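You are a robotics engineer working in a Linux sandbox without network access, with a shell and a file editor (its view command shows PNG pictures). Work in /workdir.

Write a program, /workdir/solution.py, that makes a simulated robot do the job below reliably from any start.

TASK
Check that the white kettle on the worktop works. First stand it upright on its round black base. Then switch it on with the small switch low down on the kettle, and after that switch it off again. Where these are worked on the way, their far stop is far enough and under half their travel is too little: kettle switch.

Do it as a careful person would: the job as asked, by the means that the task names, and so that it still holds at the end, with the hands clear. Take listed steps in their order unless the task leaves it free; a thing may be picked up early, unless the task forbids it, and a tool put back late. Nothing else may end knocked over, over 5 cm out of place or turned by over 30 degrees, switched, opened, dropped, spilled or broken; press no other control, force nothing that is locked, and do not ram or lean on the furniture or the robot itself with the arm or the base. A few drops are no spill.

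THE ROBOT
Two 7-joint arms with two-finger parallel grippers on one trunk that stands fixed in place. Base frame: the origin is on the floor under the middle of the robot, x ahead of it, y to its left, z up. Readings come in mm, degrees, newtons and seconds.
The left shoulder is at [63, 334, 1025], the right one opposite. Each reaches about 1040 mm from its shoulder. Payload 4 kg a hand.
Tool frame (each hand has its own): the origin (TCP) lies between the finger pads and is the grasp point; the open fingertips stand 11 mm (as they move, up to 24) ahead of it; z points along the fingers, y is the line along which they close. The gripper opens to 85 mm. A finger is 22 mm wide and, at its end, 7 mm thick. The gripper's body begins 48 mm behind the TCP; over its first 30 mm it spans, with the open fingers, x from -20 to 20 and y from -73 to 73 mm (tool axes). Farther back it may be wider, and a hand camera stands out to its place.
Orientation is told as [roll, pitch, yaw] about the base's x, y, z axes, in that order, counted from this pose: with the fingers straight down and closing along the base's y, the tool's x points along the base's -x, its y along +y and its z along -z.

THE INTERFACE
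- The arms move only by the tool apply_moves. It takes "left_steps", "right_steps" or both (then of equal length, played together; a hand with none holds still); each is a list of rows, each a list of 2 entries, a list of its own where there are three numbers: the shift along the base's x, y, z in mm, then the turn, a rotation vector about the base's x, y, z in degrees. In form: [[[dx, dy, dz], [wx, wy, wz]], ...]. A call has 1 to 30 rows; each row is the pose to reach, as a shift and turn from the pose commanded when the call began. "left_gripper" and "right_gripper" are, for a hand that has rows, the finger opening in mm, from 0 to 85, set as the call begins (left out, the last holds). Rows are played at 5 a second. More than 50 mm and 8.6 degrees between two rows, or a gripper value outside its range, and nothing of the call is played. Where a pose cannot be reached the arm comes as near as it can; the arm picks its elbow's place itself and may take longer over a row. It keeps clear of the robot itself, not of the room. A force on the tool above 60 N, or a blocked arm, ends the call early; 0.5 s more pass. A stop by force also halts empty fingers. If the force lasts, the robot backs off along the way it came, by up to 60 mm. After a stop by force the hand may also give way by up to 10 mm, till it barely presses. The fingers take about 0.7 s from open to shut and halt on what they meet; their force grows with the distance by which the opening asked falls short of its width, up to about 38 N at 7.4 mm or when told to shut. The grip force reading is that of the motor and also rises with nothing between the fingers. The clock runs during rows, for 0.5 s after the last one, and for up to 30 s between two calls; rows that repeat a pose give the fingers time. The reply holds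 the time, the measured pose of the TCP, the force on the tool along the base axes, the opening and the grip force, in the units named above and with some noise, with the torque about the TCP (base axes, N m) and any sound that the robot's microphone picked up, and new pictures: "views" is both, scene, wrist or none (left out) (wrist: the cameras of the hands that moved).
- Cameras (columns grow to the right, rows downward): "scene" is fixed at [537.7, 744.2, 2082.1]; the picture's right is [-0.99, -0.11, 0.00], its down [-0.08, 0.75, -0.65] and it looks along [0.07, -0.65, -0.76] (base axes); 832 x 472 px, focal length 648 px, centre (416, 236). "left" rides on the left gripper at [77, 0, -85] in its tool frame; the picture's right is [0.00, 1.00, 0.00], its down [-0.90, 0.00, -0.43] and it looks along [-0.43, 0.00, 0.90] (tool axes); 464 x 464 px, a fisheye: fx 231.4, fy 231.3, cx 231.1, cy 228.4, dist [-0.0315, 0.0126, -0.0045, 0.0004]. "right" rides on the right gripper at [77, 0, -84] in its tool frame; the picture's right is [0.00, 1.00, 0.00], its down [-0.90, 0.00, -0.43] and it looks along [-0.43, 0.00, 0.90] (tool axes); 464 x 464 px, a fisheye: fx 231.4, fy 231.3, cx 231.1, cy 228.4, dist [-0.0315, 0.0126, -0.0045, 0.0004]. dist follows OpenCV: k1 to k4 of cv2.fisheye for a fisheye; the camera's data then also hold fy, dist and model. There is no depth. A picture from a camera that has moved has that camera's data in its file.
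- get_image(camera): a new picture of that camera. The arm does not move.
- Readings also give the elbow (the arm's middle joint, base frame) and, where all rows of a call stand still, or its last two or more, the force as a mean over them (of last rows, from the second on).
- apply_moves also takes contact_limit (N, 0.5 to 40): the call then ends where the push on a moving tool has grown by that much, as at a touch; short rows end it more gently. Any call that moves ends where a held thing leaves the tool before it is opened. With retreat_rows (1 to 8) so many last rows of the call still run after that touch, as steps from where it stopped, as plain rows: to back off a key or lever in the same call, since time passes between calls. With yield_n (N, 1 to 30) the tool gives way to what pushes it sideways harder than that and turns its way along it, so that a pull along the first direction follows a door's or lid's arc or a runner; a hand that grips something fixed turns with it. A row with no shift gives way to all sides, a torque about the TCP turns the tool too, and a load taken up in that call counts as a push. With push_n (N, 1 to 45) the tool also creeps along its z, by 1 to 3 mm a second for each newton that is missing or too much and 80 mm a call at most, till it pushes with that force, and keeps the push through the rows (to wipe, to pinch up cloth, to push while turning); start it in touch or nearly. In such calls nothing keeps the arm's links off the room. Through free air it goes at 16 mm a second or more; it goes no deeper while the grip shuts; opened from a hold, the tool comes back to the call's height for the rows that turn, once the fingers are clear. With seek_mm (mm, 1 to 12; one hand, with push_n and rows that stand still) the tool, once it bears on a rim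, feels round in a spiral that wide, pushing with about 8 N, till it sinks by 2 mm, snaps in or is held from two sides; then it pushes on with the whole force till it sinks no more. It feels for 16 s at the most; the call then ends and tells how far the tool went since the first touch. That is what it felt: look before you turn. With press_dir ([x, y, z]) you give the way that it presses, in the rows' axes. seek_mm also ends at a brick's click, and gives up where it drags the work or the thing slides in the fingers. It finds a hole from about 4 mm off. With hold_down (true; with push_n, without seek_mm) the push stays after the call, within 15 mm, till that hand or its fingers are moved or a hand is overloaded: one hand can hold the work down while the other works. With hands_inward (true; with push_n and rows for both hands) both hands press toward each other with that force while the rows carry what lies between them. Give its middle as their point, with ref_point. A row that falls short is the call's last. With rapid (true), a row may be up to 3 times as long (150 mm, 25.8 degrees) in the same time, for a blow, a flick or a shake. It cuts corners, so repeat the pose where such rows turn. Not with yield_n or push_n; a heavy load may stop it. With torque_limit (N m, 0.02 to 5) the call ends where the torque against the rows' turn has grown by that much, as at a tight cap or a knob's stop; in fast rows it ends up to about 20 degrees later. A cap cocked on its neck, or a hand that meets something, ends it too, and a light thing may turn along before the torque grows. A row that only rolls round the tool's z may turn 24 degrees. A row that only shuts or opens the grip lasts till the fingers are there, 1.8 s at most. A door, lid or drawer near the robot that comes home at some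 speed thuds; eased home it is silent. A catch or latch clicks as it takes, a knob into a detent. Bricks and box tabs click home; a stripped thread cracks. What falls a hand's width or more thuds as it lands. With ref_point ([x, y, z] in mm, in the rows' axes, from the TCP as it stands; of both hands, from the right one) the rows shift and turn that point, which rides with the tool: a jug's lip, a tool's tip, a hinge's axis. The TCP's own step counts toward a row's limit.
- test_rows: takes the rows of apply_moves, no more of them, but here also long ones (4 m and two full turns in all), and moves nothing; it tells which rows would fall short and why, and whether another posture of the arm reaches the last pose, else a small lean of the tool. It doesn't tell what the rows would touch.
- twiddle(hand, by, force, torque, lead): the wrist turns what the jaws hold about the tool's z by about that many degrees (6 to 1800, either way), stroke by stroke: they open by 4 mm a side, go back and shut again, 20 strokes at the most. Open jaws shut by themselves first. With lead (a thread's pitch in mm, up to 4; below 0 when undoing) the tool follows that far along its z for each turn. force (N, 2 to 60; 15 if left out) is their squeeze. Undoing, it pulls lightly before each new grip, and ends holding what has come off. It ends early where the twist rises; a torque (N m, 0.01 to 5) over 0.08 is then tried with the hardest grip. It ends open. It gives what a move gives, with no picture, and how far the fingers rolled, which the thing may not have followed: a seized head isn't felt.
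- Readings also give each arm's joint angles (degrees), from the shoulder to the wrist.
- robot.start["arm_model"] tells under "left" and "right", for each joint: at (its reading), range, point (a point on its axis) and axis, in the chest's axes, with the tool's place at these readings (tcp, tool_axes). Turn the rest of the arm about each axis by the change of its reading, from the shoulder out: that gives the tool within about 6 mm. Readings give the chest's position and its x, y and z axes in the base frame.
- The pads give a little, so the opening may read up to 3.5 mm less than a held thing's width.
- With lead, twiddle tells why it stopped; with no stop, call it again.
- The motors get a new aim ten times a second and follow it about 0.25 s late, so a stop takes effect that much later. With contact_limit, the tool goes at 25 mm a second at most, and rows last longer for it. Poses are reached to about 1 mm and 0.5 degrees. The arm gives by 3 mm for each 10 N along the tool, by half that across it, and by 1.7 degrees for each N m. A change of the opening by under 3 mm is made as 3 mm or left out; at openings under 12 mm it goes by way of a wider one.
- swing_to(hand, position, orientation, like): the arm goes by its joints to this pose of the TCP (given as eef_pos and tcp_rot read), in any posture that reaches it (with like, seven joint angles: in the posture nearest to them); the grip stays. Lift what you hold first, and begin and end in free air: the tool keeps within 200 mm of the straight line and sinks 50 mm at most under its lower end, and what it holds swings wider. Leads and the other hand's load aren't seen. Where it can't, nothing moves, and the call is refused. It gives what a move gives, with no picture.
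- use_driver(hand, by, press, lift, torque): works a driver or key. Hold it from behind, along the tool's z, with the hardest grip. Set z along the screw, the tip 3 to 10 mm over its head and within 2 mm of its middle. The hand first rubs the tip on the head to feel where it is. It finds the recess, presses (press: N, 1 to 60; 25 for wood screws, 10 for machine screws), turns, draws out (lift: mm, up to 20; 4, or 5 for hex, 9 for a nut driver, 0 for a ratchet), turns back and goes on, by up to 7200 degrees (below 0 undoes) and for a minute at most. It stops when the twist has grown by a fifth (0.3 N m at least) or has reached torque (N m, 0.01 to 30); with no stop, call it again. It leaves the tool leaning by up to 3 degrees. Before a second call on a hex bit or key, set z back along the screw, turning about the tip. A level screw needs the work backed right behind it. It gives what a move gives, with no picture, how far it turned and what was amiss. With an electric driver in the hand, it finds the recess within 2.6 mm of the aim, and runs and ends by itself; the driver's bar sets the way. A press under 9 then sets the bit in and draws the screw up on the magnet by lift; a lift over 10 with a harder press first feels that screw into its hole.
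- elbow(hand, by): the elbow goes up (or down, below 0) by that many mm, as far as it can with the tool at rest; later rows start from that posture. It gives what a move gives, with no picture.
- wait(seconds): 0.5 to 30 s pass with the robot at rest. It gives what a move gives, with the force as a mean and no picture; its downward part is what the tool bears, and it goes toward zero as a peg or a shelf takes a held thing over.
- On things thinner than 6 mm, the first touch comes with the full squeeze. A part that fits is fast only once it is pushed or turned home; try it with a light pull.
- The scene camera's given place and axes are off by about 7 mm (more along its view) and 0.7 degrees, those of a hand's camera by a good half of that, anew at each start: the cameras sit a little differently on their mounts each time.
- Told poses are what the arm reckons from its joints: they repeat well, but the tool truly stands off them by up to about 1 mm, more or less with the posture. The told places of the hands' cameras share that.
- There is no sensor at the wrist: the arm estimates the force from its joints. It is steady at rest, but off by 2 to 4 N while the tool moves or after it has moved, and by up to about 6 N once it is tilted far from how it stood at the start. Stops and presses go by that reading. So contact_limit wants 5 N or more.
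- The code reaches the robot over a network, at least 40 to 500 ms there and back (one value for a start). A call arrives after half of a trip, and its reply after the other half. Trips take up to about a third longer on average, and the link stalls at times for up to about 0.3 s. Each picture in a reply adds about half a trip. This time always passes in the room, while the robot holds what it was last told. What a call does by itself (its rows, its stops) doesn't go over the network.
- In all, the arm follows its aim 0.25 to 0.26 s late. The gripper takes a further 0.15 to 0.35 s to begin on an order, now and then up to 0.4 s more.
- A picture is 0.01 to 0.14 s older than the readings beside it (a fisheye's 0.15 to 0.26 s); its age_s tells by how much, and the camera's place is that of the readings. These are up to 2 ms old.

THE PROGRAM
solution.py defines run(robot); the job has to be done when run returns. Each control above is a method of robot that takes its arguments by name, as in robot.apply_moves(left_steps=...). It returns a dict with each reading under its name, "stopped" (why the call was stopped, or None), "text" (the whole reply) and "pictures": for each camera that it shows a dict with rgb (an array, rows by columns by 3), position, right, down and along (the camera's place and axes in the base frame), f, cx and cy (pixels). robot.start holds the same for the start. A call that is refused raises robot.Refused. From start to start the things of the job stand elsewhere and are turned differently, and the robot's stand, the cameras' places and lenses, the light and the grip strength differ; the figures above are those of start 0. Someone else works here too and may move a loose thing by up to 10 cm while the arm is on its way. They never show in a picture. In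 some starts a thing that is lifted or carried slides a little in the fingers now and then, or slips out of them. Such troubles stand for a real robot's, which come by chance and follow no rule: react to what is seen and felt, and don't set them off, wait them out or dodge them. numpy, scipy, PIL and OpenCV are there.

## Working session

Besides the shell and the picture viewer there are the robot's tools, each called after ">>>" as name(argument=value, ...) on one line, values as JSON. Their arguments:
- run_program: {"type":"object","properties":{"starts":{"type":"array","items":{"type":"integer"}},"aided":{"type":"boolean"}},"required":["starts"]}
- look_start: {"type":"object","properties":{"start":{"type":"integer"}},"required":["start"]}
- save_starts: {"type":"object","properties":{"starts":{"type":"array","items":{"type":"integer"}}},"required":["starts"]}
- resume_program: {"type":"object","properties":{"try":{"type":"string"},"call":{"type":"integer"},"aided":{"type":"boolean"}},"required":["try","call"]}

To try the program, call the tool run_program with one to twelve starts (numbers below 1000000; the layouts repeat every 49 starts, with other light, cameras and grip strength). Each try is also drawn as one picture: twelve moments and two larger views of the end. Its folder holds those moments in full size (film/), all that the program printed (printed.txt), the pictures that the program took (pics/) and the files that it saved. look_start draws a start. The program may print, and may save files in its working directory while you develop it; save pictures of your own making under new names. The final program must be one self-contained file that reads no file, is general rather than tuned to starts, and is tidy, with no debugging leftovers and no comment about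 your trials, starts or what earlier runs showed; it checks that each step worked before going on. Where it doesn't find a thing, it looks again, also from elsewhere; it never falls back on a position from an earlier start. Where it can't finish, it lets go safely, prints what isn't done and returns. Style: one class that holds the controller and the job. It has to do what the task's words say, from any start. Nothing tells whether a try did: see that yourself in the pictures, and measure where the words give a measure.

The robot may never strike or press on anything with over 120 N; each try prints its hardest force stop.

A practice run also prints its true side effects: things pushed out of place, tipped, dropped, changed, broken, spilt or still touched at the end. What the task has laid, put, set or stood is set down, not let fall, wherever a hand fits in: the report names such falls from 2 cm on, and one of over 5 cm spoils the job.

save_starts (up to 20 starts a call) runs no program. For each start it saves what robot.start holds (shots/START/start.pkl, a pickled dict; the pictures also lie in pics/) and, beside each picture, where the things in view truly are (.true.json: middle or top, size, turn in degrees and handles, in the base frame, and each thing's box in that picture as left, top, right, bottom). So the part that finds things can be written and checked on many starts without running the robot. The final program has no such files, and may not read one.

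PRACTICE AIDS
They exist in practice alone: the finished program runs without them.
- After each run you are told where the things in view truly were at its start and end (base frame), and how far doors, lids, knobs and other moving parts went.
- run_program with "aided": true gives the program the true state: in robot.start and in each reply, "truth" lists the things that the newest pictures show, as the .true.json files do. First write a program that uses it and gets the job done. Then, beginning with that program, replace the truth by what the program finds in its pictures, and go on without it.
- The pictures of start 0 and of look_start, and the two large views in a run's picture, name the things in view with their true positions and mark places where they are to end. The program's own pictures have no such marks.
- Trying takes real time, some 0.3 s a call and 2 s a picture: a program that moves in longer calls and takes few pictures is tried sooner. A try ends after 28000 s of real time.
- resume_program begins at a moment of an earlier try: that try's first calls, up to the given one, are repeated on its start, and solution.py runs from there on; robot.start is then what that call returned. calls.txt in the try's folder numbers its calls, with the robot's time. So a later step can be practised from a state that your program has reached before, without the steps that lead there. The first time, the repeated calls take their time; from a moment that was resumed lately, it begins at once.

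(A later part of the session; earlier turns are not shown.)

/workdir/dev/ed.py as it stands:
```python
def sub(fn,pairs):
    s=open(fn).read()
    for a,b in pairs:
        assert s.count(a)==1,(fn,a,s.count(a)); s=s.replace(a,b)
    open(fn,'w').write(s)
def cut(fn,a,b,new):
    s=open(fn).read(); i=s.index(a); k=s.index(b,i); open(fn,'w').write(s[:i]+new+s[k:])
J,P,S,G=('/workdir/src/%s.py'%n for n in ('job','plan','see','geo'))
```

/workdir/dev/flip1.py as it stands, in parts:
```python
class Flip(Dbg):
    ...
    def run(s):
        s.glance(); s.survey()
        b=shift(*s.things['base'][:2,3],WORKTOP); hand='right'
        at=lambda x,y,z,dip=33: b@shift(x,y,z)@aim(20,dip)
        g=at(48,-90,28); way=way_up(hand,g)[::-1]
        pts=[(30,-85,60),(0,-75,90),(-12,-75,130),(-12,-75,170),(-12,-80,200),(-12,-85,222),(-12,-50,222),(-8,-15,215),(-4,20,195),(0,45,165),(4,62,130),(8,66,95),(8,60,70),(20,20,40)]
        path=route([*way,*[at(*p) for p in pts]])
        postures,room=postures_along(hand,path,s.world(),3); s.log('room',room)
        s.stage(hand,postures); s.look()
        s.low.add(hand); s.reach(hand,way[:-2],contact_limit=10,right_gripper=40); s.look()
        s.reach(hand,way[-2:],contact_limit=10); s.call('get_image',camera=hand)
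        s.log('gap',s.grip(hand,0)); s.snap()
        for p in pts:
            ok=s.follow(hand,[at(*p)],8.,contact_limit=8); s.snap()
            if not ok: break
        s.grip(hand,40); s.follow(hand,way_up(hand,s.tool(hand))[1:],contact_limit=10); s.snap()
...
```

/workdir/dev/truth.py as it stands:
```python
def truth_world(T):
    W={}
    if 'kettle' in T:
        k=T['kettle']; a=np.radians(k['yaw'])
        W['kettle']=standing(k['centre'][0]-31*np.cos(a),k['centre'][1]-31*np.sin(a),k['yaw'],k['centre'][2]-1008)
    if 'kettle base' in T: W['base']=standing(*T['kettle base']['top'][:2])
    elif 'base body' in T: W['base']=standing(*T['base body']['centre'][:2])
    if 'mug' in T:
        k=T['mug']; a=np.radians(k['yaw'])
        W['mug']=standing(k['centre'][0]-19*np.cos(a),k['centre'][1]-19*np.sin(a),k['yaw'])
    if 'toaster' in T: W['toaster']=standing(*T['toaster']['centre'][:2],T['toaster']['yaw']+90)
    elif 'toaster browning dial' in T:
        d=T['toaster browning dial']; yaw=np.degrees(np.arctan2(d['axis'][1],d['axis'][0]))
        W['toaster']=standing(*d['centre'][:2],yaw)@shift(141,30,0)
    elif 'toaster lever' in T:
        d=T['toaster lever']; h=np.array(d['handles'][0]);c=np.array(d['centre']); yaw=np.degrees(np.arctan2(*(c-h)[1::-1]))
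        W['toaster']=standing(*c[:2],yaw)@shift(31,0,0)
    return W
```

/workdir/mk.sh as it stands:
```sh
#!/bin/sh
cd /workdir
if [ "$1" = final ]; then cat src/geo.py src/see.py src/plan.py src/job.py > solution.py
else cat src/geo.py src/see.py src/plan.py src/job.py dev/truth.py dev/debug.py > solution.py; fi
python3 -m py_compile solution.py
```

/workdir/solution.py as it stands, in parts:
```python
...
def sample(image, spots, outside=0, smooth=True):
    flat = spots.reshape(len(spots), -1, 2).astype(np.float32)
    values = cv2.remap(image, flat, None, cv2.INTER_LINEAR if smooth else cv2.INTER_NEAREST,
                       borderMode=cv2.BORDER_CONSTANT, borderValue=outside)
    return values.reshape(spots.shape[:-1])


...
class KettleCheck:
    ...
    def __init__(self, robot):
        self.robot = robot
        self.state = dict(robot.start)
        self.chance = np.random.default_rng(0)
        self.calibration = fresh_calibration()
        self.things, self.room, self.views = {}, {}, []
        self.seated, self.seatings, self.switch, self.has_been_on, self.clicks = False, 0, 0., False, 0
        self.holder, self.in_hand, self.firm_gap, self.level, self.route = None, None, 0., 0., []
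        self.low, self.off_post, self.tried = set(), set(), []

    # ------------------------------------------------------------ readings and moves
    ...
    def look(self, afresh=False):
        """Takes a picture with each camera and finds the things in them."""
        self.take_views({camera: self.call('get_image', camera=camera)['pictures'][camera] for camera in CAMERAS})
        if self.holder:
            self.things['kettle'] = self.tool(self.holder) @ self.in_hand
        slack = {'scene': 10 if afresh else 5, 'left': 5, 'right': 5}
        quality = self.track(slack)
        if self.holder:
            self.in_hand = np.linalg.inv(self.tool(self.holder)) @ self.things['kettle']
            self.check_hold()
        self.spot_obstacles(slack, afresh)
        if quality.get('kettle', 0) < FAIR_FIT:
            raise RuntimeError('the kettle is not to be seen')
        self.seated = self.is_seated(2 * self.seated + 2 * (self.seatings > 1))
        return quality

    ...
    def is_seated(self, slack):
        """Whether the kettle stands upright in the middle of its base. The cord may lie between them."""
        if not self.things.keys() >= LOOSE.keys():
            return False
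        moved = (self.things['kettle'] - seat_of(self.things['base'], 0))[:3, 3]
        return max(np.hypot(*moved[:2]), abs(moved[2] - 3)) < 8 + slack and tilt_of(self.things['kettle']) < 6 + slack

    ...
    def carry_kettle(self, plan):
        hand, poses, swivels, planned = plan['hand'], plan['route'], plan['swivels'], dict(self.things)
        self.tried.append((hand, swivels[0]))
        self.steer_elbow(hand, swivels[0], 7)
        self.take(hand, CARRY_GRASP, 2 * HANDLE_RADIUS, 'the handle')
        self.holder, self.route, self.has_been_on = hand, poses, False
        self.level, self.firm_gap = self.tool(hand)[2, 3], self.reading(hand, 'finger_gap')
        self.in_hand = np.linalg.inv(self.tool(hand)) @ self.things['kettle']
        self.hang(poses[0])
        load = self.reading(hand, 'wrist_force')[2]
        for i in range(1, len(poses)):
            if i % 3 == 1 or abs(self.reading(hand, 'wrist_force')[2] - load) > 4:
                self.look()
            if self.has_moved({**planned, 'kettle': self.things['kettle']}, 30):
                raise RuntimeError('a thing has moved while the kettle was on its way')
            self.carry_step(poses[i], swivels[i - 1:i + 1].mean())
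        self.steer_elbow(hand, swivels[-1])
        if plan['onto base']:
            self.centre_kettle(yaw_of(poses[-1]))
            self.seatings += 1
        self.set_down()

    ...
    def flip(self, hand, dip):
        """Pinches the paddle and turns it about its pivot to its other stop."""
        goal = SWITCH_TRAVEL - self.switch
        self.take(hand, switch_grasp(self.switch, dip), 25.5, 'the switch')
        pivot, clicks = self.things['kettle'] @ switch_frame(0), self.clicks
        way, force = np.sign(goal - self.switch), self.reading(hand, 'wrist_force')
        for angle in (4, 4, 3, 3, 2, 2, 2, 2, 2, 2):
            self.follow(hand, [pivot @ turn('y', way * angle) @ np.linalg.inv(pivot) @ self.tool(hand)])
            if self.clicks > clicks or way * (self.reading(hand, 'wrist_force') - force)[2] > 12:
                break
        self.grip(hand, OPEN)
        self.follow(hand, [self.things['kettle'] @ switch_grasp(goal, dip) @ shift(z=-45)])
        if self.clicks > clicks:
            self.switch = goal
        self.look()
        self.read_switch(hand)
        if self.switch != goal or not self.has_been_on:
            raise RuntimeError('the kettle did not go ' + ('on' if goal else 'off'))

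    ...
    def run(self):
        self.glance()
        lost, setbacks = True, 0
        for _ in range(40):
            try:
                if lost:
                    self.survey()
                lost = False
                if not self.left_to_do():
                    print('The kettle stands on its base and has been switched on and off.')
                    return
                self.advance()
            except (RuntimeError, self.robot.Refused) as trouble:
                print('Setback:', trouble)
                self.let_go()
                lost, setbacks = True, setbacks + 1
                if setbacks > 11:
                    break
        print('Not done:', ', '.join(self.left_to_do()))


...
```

View /workdir/out/a.png

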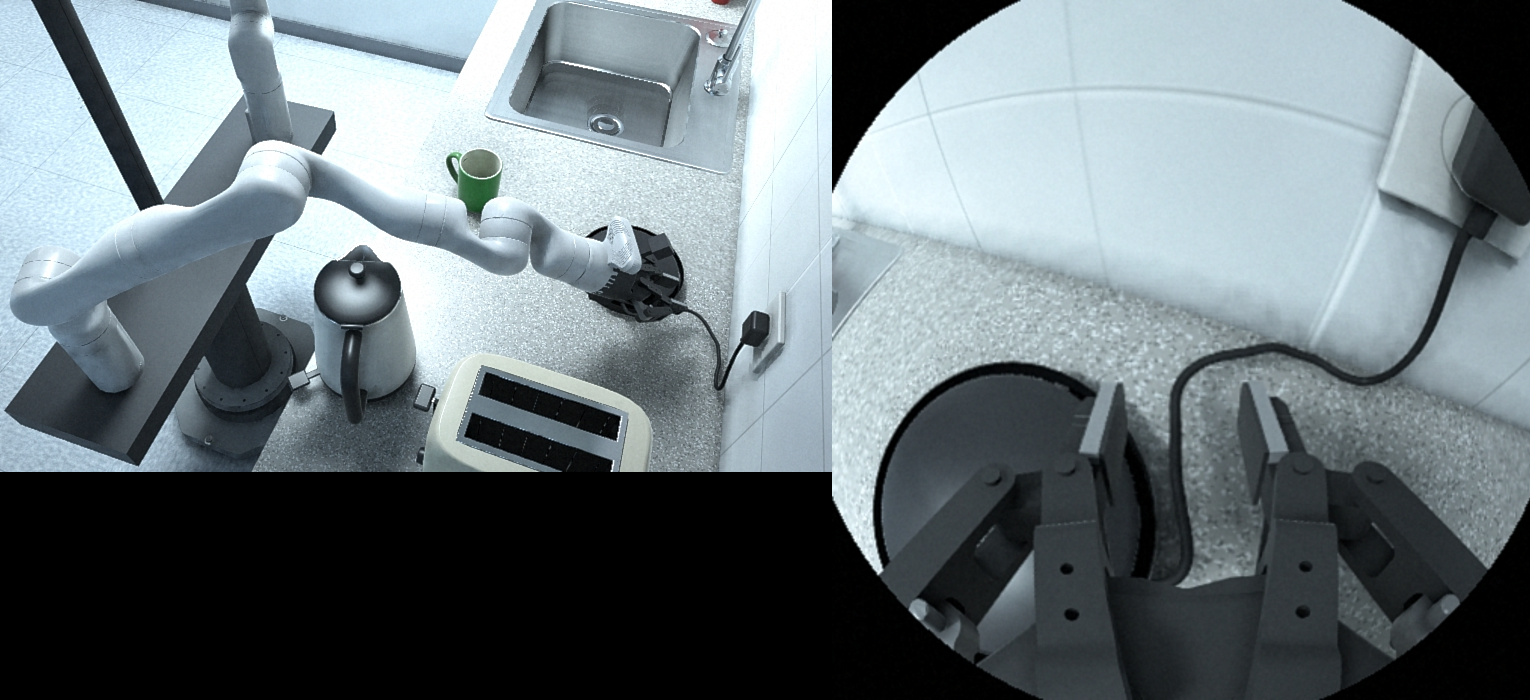

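```bash
cd /workdir && sed -i 's/g=at(48,-90,28)/g=at(62,-87,30)/; s/right_gripper=40/right_gripper=22/' dev/flip1.py && ./mk.sh && cat dev/flip1.py >> solution.py && python3 -m py_compile solution.py
```

```text
(no output)
```

>>> run_program(starts=[7], aided=true)

```text
start 7: the program ran to its end; ended at 107 s after 55 calls; force stops 0; side effects: kettle base was pushed out of place; kettle base cord was pushed out of place; kettle base cord is still touched; picture: runs/049_start7/film.png
truly, at the start (base frame, mm): kettle middle [538.0, -276.0, 1008.0], turned -75.0 degrees; kettle base top [904.0, 51.0, 916.0], turned 80.0 degrees; kettle switch middle [451.0, -324.0, 932.0], turned to -0.0 degrees (shut 0.0, open 14.0); kettle lid middle [532.0, -248.0, 1109.0], turned to -0.0 degrees (shut 0.0, open 82.0); toaster browning dial middle [665.0, -381.0, 948.0], turned to 100.0 degrees (shut 0.0, open 250.0); mug middle [595.0, 142.0, 957.0], turned 158.0 degrees
truly, at the end (base frame, mm): kettle middle [538.0, -276.0, 1008.0], turned -75.0 degrees; kettle base top [894.0, 69.0, 1000.0], turned -16.0 degrees; kettle switch middle [451.0, -324.0, 932.0], turned to -0.0 degrees (shut 0.0, open 14.0); kettle base cord middle [963.0, 10.0, 1103.0]; kettle base middle [894.0, 74.0, 1000.0], turned 3.0 degrees; kettle base plug middle [1061.0, -127.0, 1080.0], turned -93.0 degrees; mug middle [595.0, 142.0, 957.0], turned 158.0 degrees
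truly, parts that move: kettle switch turns from 0 (shut) to 14 (open) degrees: -0 at the start, -0 to -0 on the way, -0 at the end; kettle lid turns from 0 (shut) to 82 (open) degrees: -0 at the start, -0 to -0 on the way, -0 at the end; toaster browning dial turns from 0 (shut) to 250 (open) degrees: 100 at the start, 100 to 100 on the way, 100 at the end; toaster lever slides from 0 (shut) to 76 (open) mm: -0 at the start, -0 to -0 on the way, -0 at the end; top pantry unit drawer slides from 0 (shut) to 475 (open) mm: 0 at the start, 0 to 0 on the way, 0 at the end
```

```bash
cd /workdir && sed "s/'name': 'kettle base', //g; s/'size': \[[0-9., ]*\], //g; s/\.0\b//g" runs/049_start7/log.txt | cut -c1-200 | tail -34
```

```text
  16.2 room -13.708911574579162
  23.2   swing r 0 [ 936  -48 1289] F [-1.8, -3.7, 2] g 85.2 q [ 23  47  20  37 -39  22  25] s-17   
  23.2 LOOK2 k q0.66 [ 531.1 -245.4  910.1] y-75 t0.4 err[ 1.1  0.7  0.1 -0.3] ; b q0.85 [905.8  48.9 908.6] y0 t0.1 err[ 1.8 -2.1 -1.4  0. ] tt0 3.1s
  41.5   apply r 11 [ 971  -37 1000] F [-0.8, -1.8, 2] g 21.9 q [ 22  64  19  37 -39  22  25] s-17   
  41.5 LOOK3 k q0.73 [ 530.8 -245.   910.1] y-75 t0.4 err[ 0.8  1.1  0.1 -0.2] ; b q0.92 [905.1  49.7 909.5] y0 t0.2 err[ 1.1 -1.3 -0.5  0. ] tt0 0.1s
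  47.1   apply r 2 [968 -38 939] F [-1, -2, 3.1] g 21.9 q [ 23  68  20  37 -42  22  26] s-19   
  50   apply r 3 [968 -38 940] F [-1.1, -2.1, 3] g 4.4 q [ 23  68  20  37 -42  22  26] s-19   
  50 gap 4.4
  50    base {'top': [904, 51, 916], 'yaw': 81} {'centre': [904, 51, 921], 'yaw': -9, 'tilt': 180, 'foot_top_z': [910, 933]}
  54.2   apply r 6 [936 -35 970] F [-0.5, -2.2, -0.2] g 4.4 q [ 24  60  17  48 -41  19  30] s-15   
  54.2    base {'top': [894, 53, 918], 'yaw': 74} {'centre': [894, 53, 924], 'yaw': -16, 'tilt': 179, 'foot_top_z': [910, 938]}
  58.2   apply r 6 [ 906  -26 1000] F [-1.5, -2.1, 0.4] g 4.4 q [ 27  55  18  55 -40  17  29] s-15   
  58.2    base {'top': [880, 57, 932], 'yaw': 66} {'centre': [880, 58, 937], 'yaw': -24, 'tilt': 170, 'foot_top_z': [907, 967]}
  62.2   apply r 6 [ 893  -25 1039] F [-1, -2.2, -1.6] g 4.4 q [ 29  51  21  56 -39  20  26] s-17   
  62.2    base {'top': [872, 51, 950], 'yaw': 63} {'centre': [872, 53, 955], 'yaw': -25, 'tilt': 158, 'foot_top_z': [902, 1008]}
  66.1   apply r 6 [ 894  -27 1081] F [0.7, -1.6, -0.7] g 4.4 q [ 29  50  24  51 -37  27  22] s-19   
  66.1    base {'top': [867, 32, 971], 'yaw': 67} {'centre': [867, 35, 975], 'yaw': -13, 'tilt': 142, 'foot_top_z': [893, 1057]}
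  70   apply r 4 [ 894  -30 1110] F [-0.8, -1.3, -0.2] g 4.4 q [ 30  49  28  48 -38  32  20] s-23   
  70    base {'top': [861, 10, 985], 'yaw': 73} {'centre': [860, 14, 988], 'yaw': 4, 'tilt': 128, 'foot_top_z': [888, 1089]}
  73.4   apply r 3 [ 894  -36 1132] F [-0.9, -1.2, -0.4] g 4.4 q [ 29  49  29  45 -37  35  19] s-23   
  73.4    base {'top': [859, -17, 996], 'yaw': 79} {'centre': [857, -13, 998], 'yaw': 24, 'tilt': 114, 'foot_top_z': [887, 1108]}
  77.1   apply r 5 [ 893   -1 1132] F [-1.2, -2.8, 1] g 4.4 q [ 32  51  32  40 -35  36  13] s-27   
  77.1    base {'top': [857, -6, 998], 'yaw': 74} {'centre': [855, -2, 1000], 'yaw': 27, 'tilt': 107, 'foot_top_z': [888, 1111]}
  80.9   apply r 5 [ 898   34 1125] F [-0.9, -3.5, 2.4] g 4.4 q [ 33  55  34  33 -34  40   7] s-30   
  80.9    base {'top': [858, 5, 1000], 'yaw': 70} {'centre': [855, 9, 1001], 'yaw': 28, 'tilt': 101, 'foot_top_z': [892, 1110]}
  84.8   apply r 6 [ 901   69 1105] F [-0.6, -4.4, 2.7] g 4.4 q [ 35  60  36  27 -32  41   2] s-33   
  84.8    base {'top': [856, 18, 1001], 'yaw': 48} {'centre': [853, 23, 1001], 'yaw': 30, 'tilt': 93, 'foot_top_z': [896, 1106]}
  88.7   apply r 5 [ 905   93 1079] F [0.4, -3.2, 6.6] g 4.4 q [ 35  64  38  21 -31  42  -3] s-35   
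  88.7    base {'top': [855, 28, 1001], 'yaw': 13} {'centre': [853, 33, 1000], 'yaw': 30, 'tilt': 88, 'foot_top_z': [899, 1102]}
  92.1   apply r 6 [ 906   98 1077] F [-0.1, -3.5, 4.4] g 4.4 q [ 35  65  39  19 -30  43  -6] s-37   stopped in row 3 (right hand): the force on the tool changed by as much as was asked; the commanded
  92.1    base {'top': [855, 31, 1000], 'yaw': 0} {'centre': [853, 36, 1000], 'yaw': 30, 'tilt': 86, 'foot_top_z': [900, 1100]}
  95.6   apply r 3 [ 905  100 1078] F [-0.9, -2, 4.8] g 40.8 q [ 35  65  38  19 -30  43  -6] s-37   
 105.7   apply r 8 [ 899   91 1167] F [0.7, -5.2, -1.8] g 40.8 q [ 35  59  36  20 -26  42  -6] s-34   stopped in row 8 (right hand): the arm was blocked; the commanded pose is now the measured one
 105.7    base {'top': [894, 70, 1000], 'yaw': -18} {'centre': [894, 75, 1000], 'yaw': 4, 'tilt': 84, 'foot_top_z': [889, 1111]}
```

View /workdir/runs/049_start7/film.png

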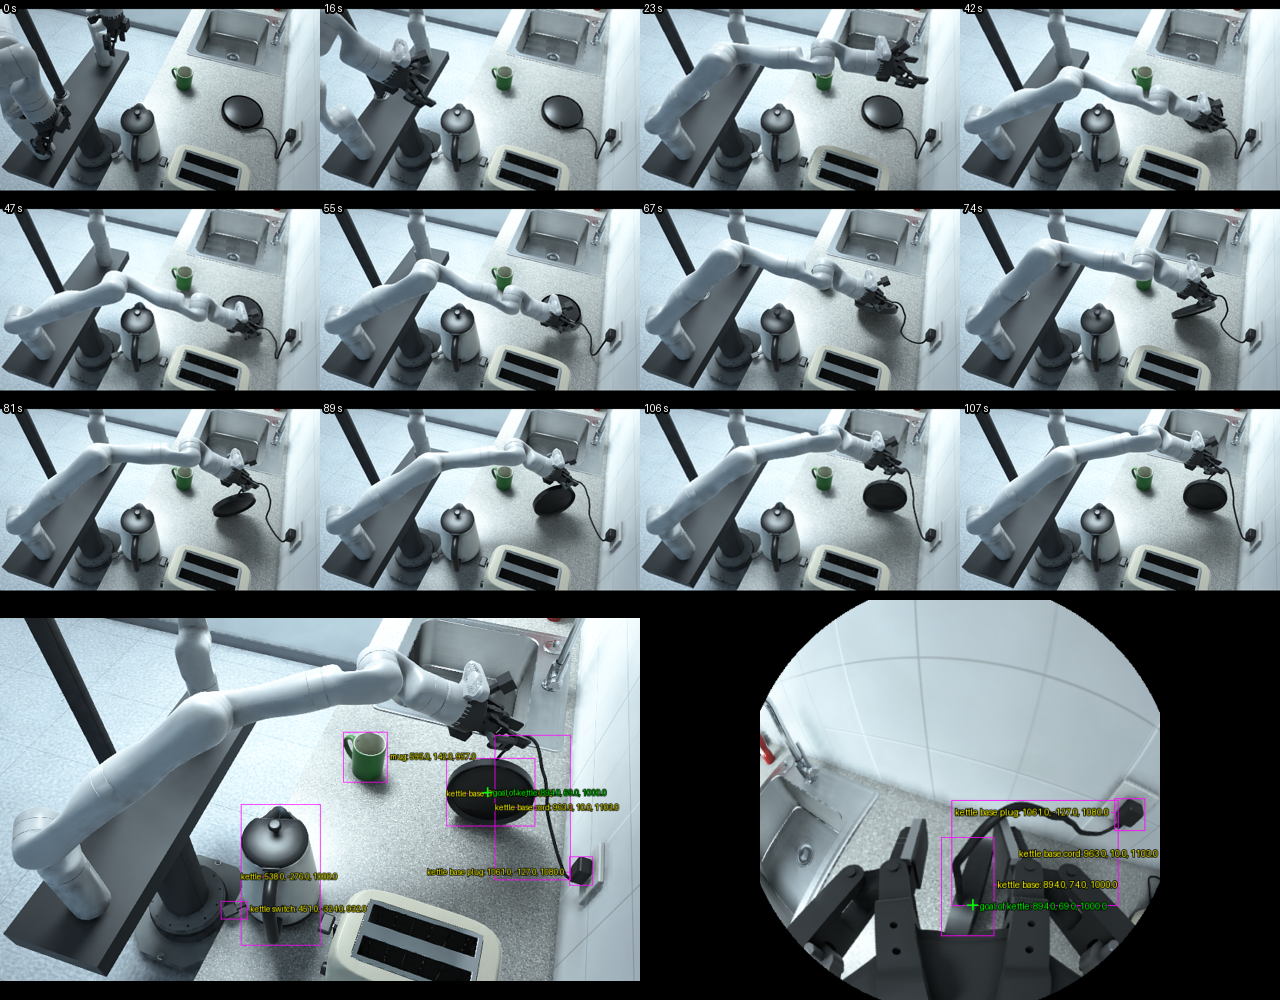

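```bash
cd /workdir && python3 - <<'E'
exec(open('/workdir/dev/ed.py').read())
sub(J,[('''        self.low, self.off_post, self.tried = set(), set(), []
''','''        self.low, self.off_post, self.tried, self.rebounds, self.must_reseat = set(), set(), [], 0, False
'''),
("self.seated = self.is_seated(2 * self.seated","self.seated = not self.must_reseat and self.is_seated(2 * self.seated"),
("self.holder, self.route, self.has_been_on = hand, poses, False","self.holder, self.route, self.has_been_on, self.must_reseat = hand, poses, False, False"),
('''        """Pinches the paddle and turns it about its pivot to its other stop."""
''','''        """Pinches the paddle and turns it about its pivot to its other stop.

        It springs back if the kettle has no contact with its base. After a second such rebound the kettle is reseated.
        """
'''),
('''        if self.switch != goal or not self.has_been_on:
''','''        if goal and not self.switch:
            self.rebounds += 1
            self.must_reseat = self.rebounds == 2
            raise RuntimeError('the switch does not stay on')
        if self.switch != goal or not self.has_been_on:
'''),
("if setbacks > 11:","if setbacks > 11 or self.rebounds > 3:")])
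E
./mk.sh final; awk 'length>120' solution.py; diff solution.py out/final_046.py | grep -c '^<'; ./mk.sh
```

```text
12
```

>>> run_program(starts=[7,192920], aided=true)

```text
start 7: the program ran to its end; ended at 531 s after 245 calls; force stops 0; side effects: none; picture: runs/050_start7/film.png
truly, at the start (base frame, mm): kettle middle [538.0, -276.0, 1008.0], turned -75.0 degrees; kettle base top [904.0, 51.0, 916.0], turned 80.0 degrees; kettle switch middle [451.0, -324.0, 932.0], turned to -0.0 degrees (shut 0.0, open 14.0); kettle lid middle [532.0, -248.0, 1109.0], turned to -0.0 degrees (shut 0.0, open 82.0); toaster browning dial middle [665.0, -381.0, 948.0], turned to 100.0 degrees (shut 0.0, open 250.0); mug middle [595.0, 142.0, 957.0], turned 158.0 degrees
truly, at the end (base frame, mm): kettle middle [873.0, 54.0, 1031.0], turned 174.0 degrees; kettle switch middle [860.0, 153.0, 955.0], turned to 0.0 degrees (shut 0.0, open 14.0); kettle lid middle [901.0, 51.0, 1132.0], turned to -0.0 degrees (shut 0.0, open 82.0); mug middle [595.0, 142.0, 957.0], turned 158.0 degrees; toaster lever middle [776.0, -355.0, 1036.0], slid to -0.0 (shut 0.0, open 76.0); toaster browning dial middle [665.0, -381.0, 948.0], turned to 100.0 degrees (shut 0.0, open 250.0); kettle base middle [904.0, 51.0, 921.0], turned -10.0 degrees
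truly, parts that move: kettle switch turns from 0 (shut) to 14 (open) degrees: -0 at the start, -0 to 14 on the way, 0 at the end; kettle lid turns from 0 (shut) to 82 (open) degrees: -0 at the start, -0 to -0 on the way, -0 at the end; toaster browning dial turns from 0 (shut) to 250 (open) degrees: 100 at the start, 100 to 100 on the way, 100 at the end; toaster lever slides from 0 (shut) to 76 (open) mm: -0 at the start, -0 to -0 on the way, -0 at the end; top pantry unit drawer slides from 0 (shut) to 475 (open) mm: 0 at the start, 0 to 0 on the way, 0 at the end; toaster cancel button slides from 0 (shut) to 2 (open) mm: -0 at the start, -0 to -0 on the way, -0 at the end; tap lever turns from 0 (shut) to 40 (open) degrees: -0 at the start, -0 to -0 on the way, -0 at the end; tap spout turns from 0 (shut) to 60 (open) degrees: 0 at the start, 0 to 0 on the way, 0 at the end
Setback: the switch does not stay on
Setback: the switch does not stay on
Setback: the switch does not stay on
Setback: the switch does not stay on
Not done: switch it on, switch it off

start 192920: the program ran to its end; ended at 492 s after 244 calls; force stops 0; side effects: none; picture: runs/050_start192920/film.png
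truly, at the start (base frame, mm): kettle middle [538.0, -276.0, 1008.0], turned -75.0 degrees; kettle base top [904.0, 50.0, 916.0], turned 80.0 degrees; kettle switch middle [451.0, -324.0, 932.0], turned to -0.0 degrees (shut 0.0, open 14.0); kettle lid middle [532.0, -248.0, 1109.0], turned to -0.0 degrees (shut 0.0, open 82.0); mug middle [595.0, 142.0, 957.0], turned 158.0 degrees
truly, at the end (base frame, mm): kettle middle [875.0, 53.0, 1031.0], turned 176.0 degrees; kettle switch middle [858.0, 151.0, 955.0], turned to 0.0 degrees (shut 0.0, open 14.0); kettle lid middle [903.0, 50.0, 1132.0], turned to -0.0 degrees (shut 0.0, open 82.0); mug middle [595.0, 142.0, 957.0], turned 158.0 degrees; toaster lever middle [776.0, -355.0, 1036.0], slid to -0.0 (shut 0.0, open 76.0); toaster browning dial middle [665.0, -381.0, 948.0], turned to 100.0 degrees (shut 0.0, open 250.0); kettle base middle [904.0, 50.0, 921.0], turned -10.0 degrees
truly, parts that move: kettle switch turns from 0 (shut) to 14 (open) degrees: -0 at the start, -0 to 13.6 on the way, 0 at the end; kettle lid turns from 0 (shut) to 82 (open) degrees: -0 at the start, -0 to -0 on the way, -0 at the end; toaster lever slides from 0 (shut) to 76 (open) mm: -0 at the start, -0 to -0 on the way, -0 at the end; toaster browning dial turns from 0 (shut) to 250 (open) degrees: 100 at the start, 100 to 100 on the way, 100 at the end; top pantry unit drawer slides from 0 (shut) to 475 (open) mm: 0 at the start, 0 to 0 on the way, 0 at the end; toaster cancel button slides from 0 (shut) to 2 (open) mm: -0 at the start, -0 to -0 on the way, -0 at the end; tap lever turns from 0 (shut) to 40 (open) degrees: -0 at the start, -0 to -0 on the way, -0 at the end; tap spout turns from 0 (shut) to 60 (open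) degrees: 0 at the start, 0 to 0 on the way, 0 at the end
Setback: the switch does not stay on
Setback: the switch does not stay on
Setback: the switch does not stay on
Setback: the switch does not stay on
Not done: switch it on, switch it off
```

```bash
cd /workdir && grep -E "PLAN|SETBACK|SWITCH|MOVED" runs/050_start7/log.txt | cut -c1-150; awk '/SETBACK/{n++} n==2' runs/050_start7/log.txt | grep -v spot | cut -c1-190 | head -36
```

```text
  16.2 PLAN right turn -120 lean 0 [ 8.  5.  0. 61. 13. 94. 98.] []
  70.2 PLAN left carry to 175 n21 True [ 51.  32. -55.  89. -64. -94.  73.] [-30, -30, -30, -30, -30, -30, -30, -30, -30, -30, -30, -30, -30, -30, -30
 205.8 PLAN left switch dip 40 [-10.  41.  -0.  35. -58.  74.  85.] []
 232.2 SWITCH glow -0.00 [0.66, 0.35, 0.19] true 0.0
 248.1 SWITCH glow 0.00 [0.67, 0.11, 0.09] true 0.0
 248.1 SETBACK RuntimeError: the switch does not stay on
 273.1 PLAN left switch dip 40 [-10.  41.   0.  35. -58.  74.  85.] []
 295.2 SWITCH glow 0.00 [0.66, 0.38, 0.2] true 0.0
 312.2 SWITCH glow 0.01 [0.71, 0.13, 0.09] true 0.0
 312.2 SETBACK RuntimeError: the switch does not stay on
 335.3 PLAN left carry to 175 n2 True [  72.   55.   93.   87.   44.  -23. -100.] [70, 70]
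 408.7 PLAN left switch dip 40 [-10.  41.   0.  33. -58.  75.  85.] []
 436.6 SWITCH glow 0.00 [0.62, 0.4, 0.25] true 0.0
 452.0 SWITCH glow 0.00 [0.66, 0.11, 0.08] true -0.0
 452.0 SETBACK RuntimeError: the switch does not stay on
 475.0 PLAN left switch dip 40 [-10.  41.   0.  33. -58.  75.  85.] []
 497.1 SWITCH glow 0.00 [0.74, 0.37, 0.23] true -0.0
 514.3 SWITCH glow 0.00 [0.67, 0.1, 0.1] true 0.0
 514.3 SETBACK RuntimeError: the switch does not stay on
 312.2 SETBACK RuntimeError: the switch does not stay on
 328.6   apply l 11 [ 793  207 1290] F [2.3, -1.5, -0.4] g 50.0 q [-18  42 -12  47 -70  69 104] s-9   
 333.1   swing l 0 [ 469  290 1290] F [0.1, -0.6, 0.1] g 50.0 q [-11  -5   0  77 -22  81  38] s0   
 335.3   apply l 3 [ 470  290 1290] F [0.2, -0.6, 0.1] g 85.2 q [-11  -5   0  77 -22  81  38] s0   
 335.3 LOOK27 k q0.91 [905.9  50.1 932.9] y175 t0.4 err[ 2.1 -0.2 -0.1 -0.5] ; b q0.82 [905.2  50.  908.8] y0 t0.1 err[ 1.2 -1.  -1.2  0. ] tt0 0.1s
 335.3 PLAN left carry to 175 n2 True [  72.   55.   93.   87.   44.  -23. -100.] [70, 70]
 343.9   swing l 0 [ 768  429 1206] F [-1.5, -1.9, -1.6] g 85.2 q [ 42  30  59  84  16  18 -44] s31   
 347.6   swing l 0 [ 773   62 1290] F [0.4, -2.8, -0.7] g 85.2 q [ 74  51  90  89  41 -20 -92] s64  ('like', array([  72,   55,   93,   87,   44,  -23, -100])) 
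 349.0   swing l 0 [ 773   62 1289] F [0.3, -3.5, -1.2] g 85.2 q [ 74  52  92  89  43 -22 -96] s67  ('like', array([  72,   58,   96,   87,   46,  -25, -105])) 
 349.0 LOOK28 k q0.93 [906.   50.  933.3] y174 t0.4 err[ 2.1 -0.3  0.3 -0.6] ; b q0.79 [905.3  50.3 908.8] y0 t0.1 err[ 1.3 -0.7 -1.2  0. ] tt0 0.1s
 360.4   apply l 8 [ 773   63 1090] F [0.3, -2.5, -1.3] g 50.0 q [ 73  82  95 103  12 -36 -95] s89   
 360.4 LOOK29 k q0.91 [905.3  50.2 933.6] y175 t0.2 err[ 1.4 -0.1  0.6 -0.4] ; b q0.77 [904.7  50.6 908.8] y0 t0.1 err[ 0.7 -0.4 -1.2  0. ] tt0 0.1s
 365.3   swing l 0 [ 773   63 1090] F [-0.2, -3.3, -1.4] g 50.0 q [ 73  72  84 103   1 -35 -72] s74   
 368.1   apply l 3 [ 818   59 1091] F [-0.9, -2.4, -1.4] g 50.0 q [ 67  73  82  94   1 -31 -72] s73   
 371.0   apply l 3 [ 817   59 1090] F [0.0, -4.8, -1.3] g 22.8 q [ 67  71  81  94   3 -31 -72] s71   
 372.8   apply l 3 [ 819   58 1130] F [0.4, -3.2, -14.7] g 22.8 q [ 67  65  80  92  10 -27 -72] s67 t51  
 372.8 LOOK30 k q0.88 [907.9  48.3 975.2] y174 t0.6 err[ 4.1 -1.5 42.2  0.3] ; b q0.80 [905.6  51.1 908.8] y0 t0.1 err[ 1.6  0.1 -1.2  0. ] tt0 0.2s
 377.1   apply l 1 [ 817   60 1132] F [-0.1, -2.8, -16.9] g 22.8 q [ 67  66  81  92   8 -28 -72] s68 t52  
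 377.1 LOOK31 k q0.89 [907.9  50.7 977.4] y175 t0.9 err[ 4.1  1.  44.4  0.5] ; b q0.79 [905.4  50.4 908.8] y0 t0.1 err[ 1.4 -0.6 -1.2  0. ] tt0 0.1s
 380.8   apply l 1 [ 820   59 1132] F [0.6, -3.7, -16.5] g 22.8 q [ 67  65  80  92  10 -27 -72] s67 t51  
 382.1   apply l 1 [ 818   60 1132] F [0.1, -2.9, -16.1] g 22.8 q [ 67  65  80  92  10 -28 -72] s67 t52  
 383.7   apply l 3 [ 817   58 1100] F [-0.5, -3.9, -15.0] g 22.8 q [ 67  69  80  94   5 -29 -71] s69 t50  
 383.7 LOOK32 k q0.89 [905.2  50.2 943.2] y175 t0.0 err[ 1.4  0.4 10.2  0.7] ; b q0.80 [905.9  50.4 908.8] y0 t0.1 err[ 1.9 -0.6 -1.2  0. ] tt0 0.1s
 388.7   apply l 18 [ 817   59 1090] F [1.7, -3.9, -7.2] g 22.8 q [ 66  67  76  94   0 -30 -63] s65 t49  stopped in row 8 (left hand): the force on the tool changed by as much as was asked; 
 388.7 LOOK33 k q0.90 [906.5  50.3 933.7] y175 t0.5 err[ 2.7 -1.   0.7 -0.2] ; b q0.78 [905.7  50.2 908.8] y0 t0.1 err[ 1.7 -0.8 -1.2  0. ] tt0 0.1s
 394.5   apply l 3 [ 817   58 1086] F [0.8, -3.0, -0.9] g 49.6 q [ 66  68  76  94  -1 -30 -63] s66   
 397.2   apply l 3 [ 772   62 1088] F [0.2, -2.5, -1.3] g 49.6 q [ 72  66  77 102  -1 -33 -62] s65   
 397.2 LOOK34 k q0.91 [904.9  51.1 933.6] y175 t0.2 err[ 1.  -0.2  0.6 -0.4] ; b q0.78 [904.8  50.8 908.8] y0 t0.1 err[ 0.8 -0.2 -1.2  0. ] tt0 0.1s
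 408.7   apply l 7 [ 772   63 1290] F [-0.1, -2.9, -0.7] g 49.6 q [ 72  40  74  87  20 -11 -57] s46   
 408.7 LOOK35 k q0.93 [905.9  50.8 933.2] y174 t0.3 err[ 2.  -0.5  0.2 -0.5] ; b q0.82 [905.7  50.3 908.8] y0 t0.1 err[ 1.7 -0.7 -1.2  0. ] tt0 0.1s
 408.7 PLAN left switch dip 40 [-10.  41.   0.  33. -58.  75.  85.] []
 418.0   swing l 0 [ 849  197 1153] F [-0.2, -0.3, 0.2] g 49.6 q [ 11  40  19  48 -39  53  50] s14   
 420.9   swing l 0 [ 796  203 1290] F [2.0, -0.8, -0.7] g 49.6 q [-11  42  -3  34 -56  74  85] s-2   
 420.9 LOOK36 k q0.93 [905.9  50.8 933.2] y175 t0.4 err[ 2.  -0.5  0.2 -0.4] ; b q0.81 [905.5  49.8 908.9] y0 t0.1 err[ 1.5 -1.2 -1.1  0. ] tt0 0.1s
 436.6   apply l 12 [840 194 990] F [2.7, -0.7, 0.0] g 49.6 q [ -7  62   1  34 -51  73  84] s1   
 436.6 LOOK37 k q0.90 [905.1  51.2 933. ] y175 t0.3 err[ 1.2 -0.1  0.  -0.4] ; b q0.85 [904.7  50.5 908.9] y0 t0.1 err[ 0.7 -0.5 -1.1  0. ] tt0 0.1s
```

```bash
cd /workdir && ./mk.sh final && cp solution.py out/final_051.py && awk 'length>120' solution.py | wc -l && python3 - <<'E'
import os,random
used={int(d.split('start')[1]) for d in os.listdir('runs') if 'start' in d and d.split('start')[1].isdigit()}|{int(d) for d in os.listdir('shots') if d.isdigit()}
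print([n for n in random.sample(range(1000,1000000),30) if n not in used][:24])
E
```

```text
0
[429685, 640206, 674098, 271320, 627956, 219168, 594069, 928353, 771127, 686619, 37382, 553215, 118108, 981571, 548908, 689908, 174172, 601175, 456339, 841494, 321595, 943688, 155198, 91410]
```

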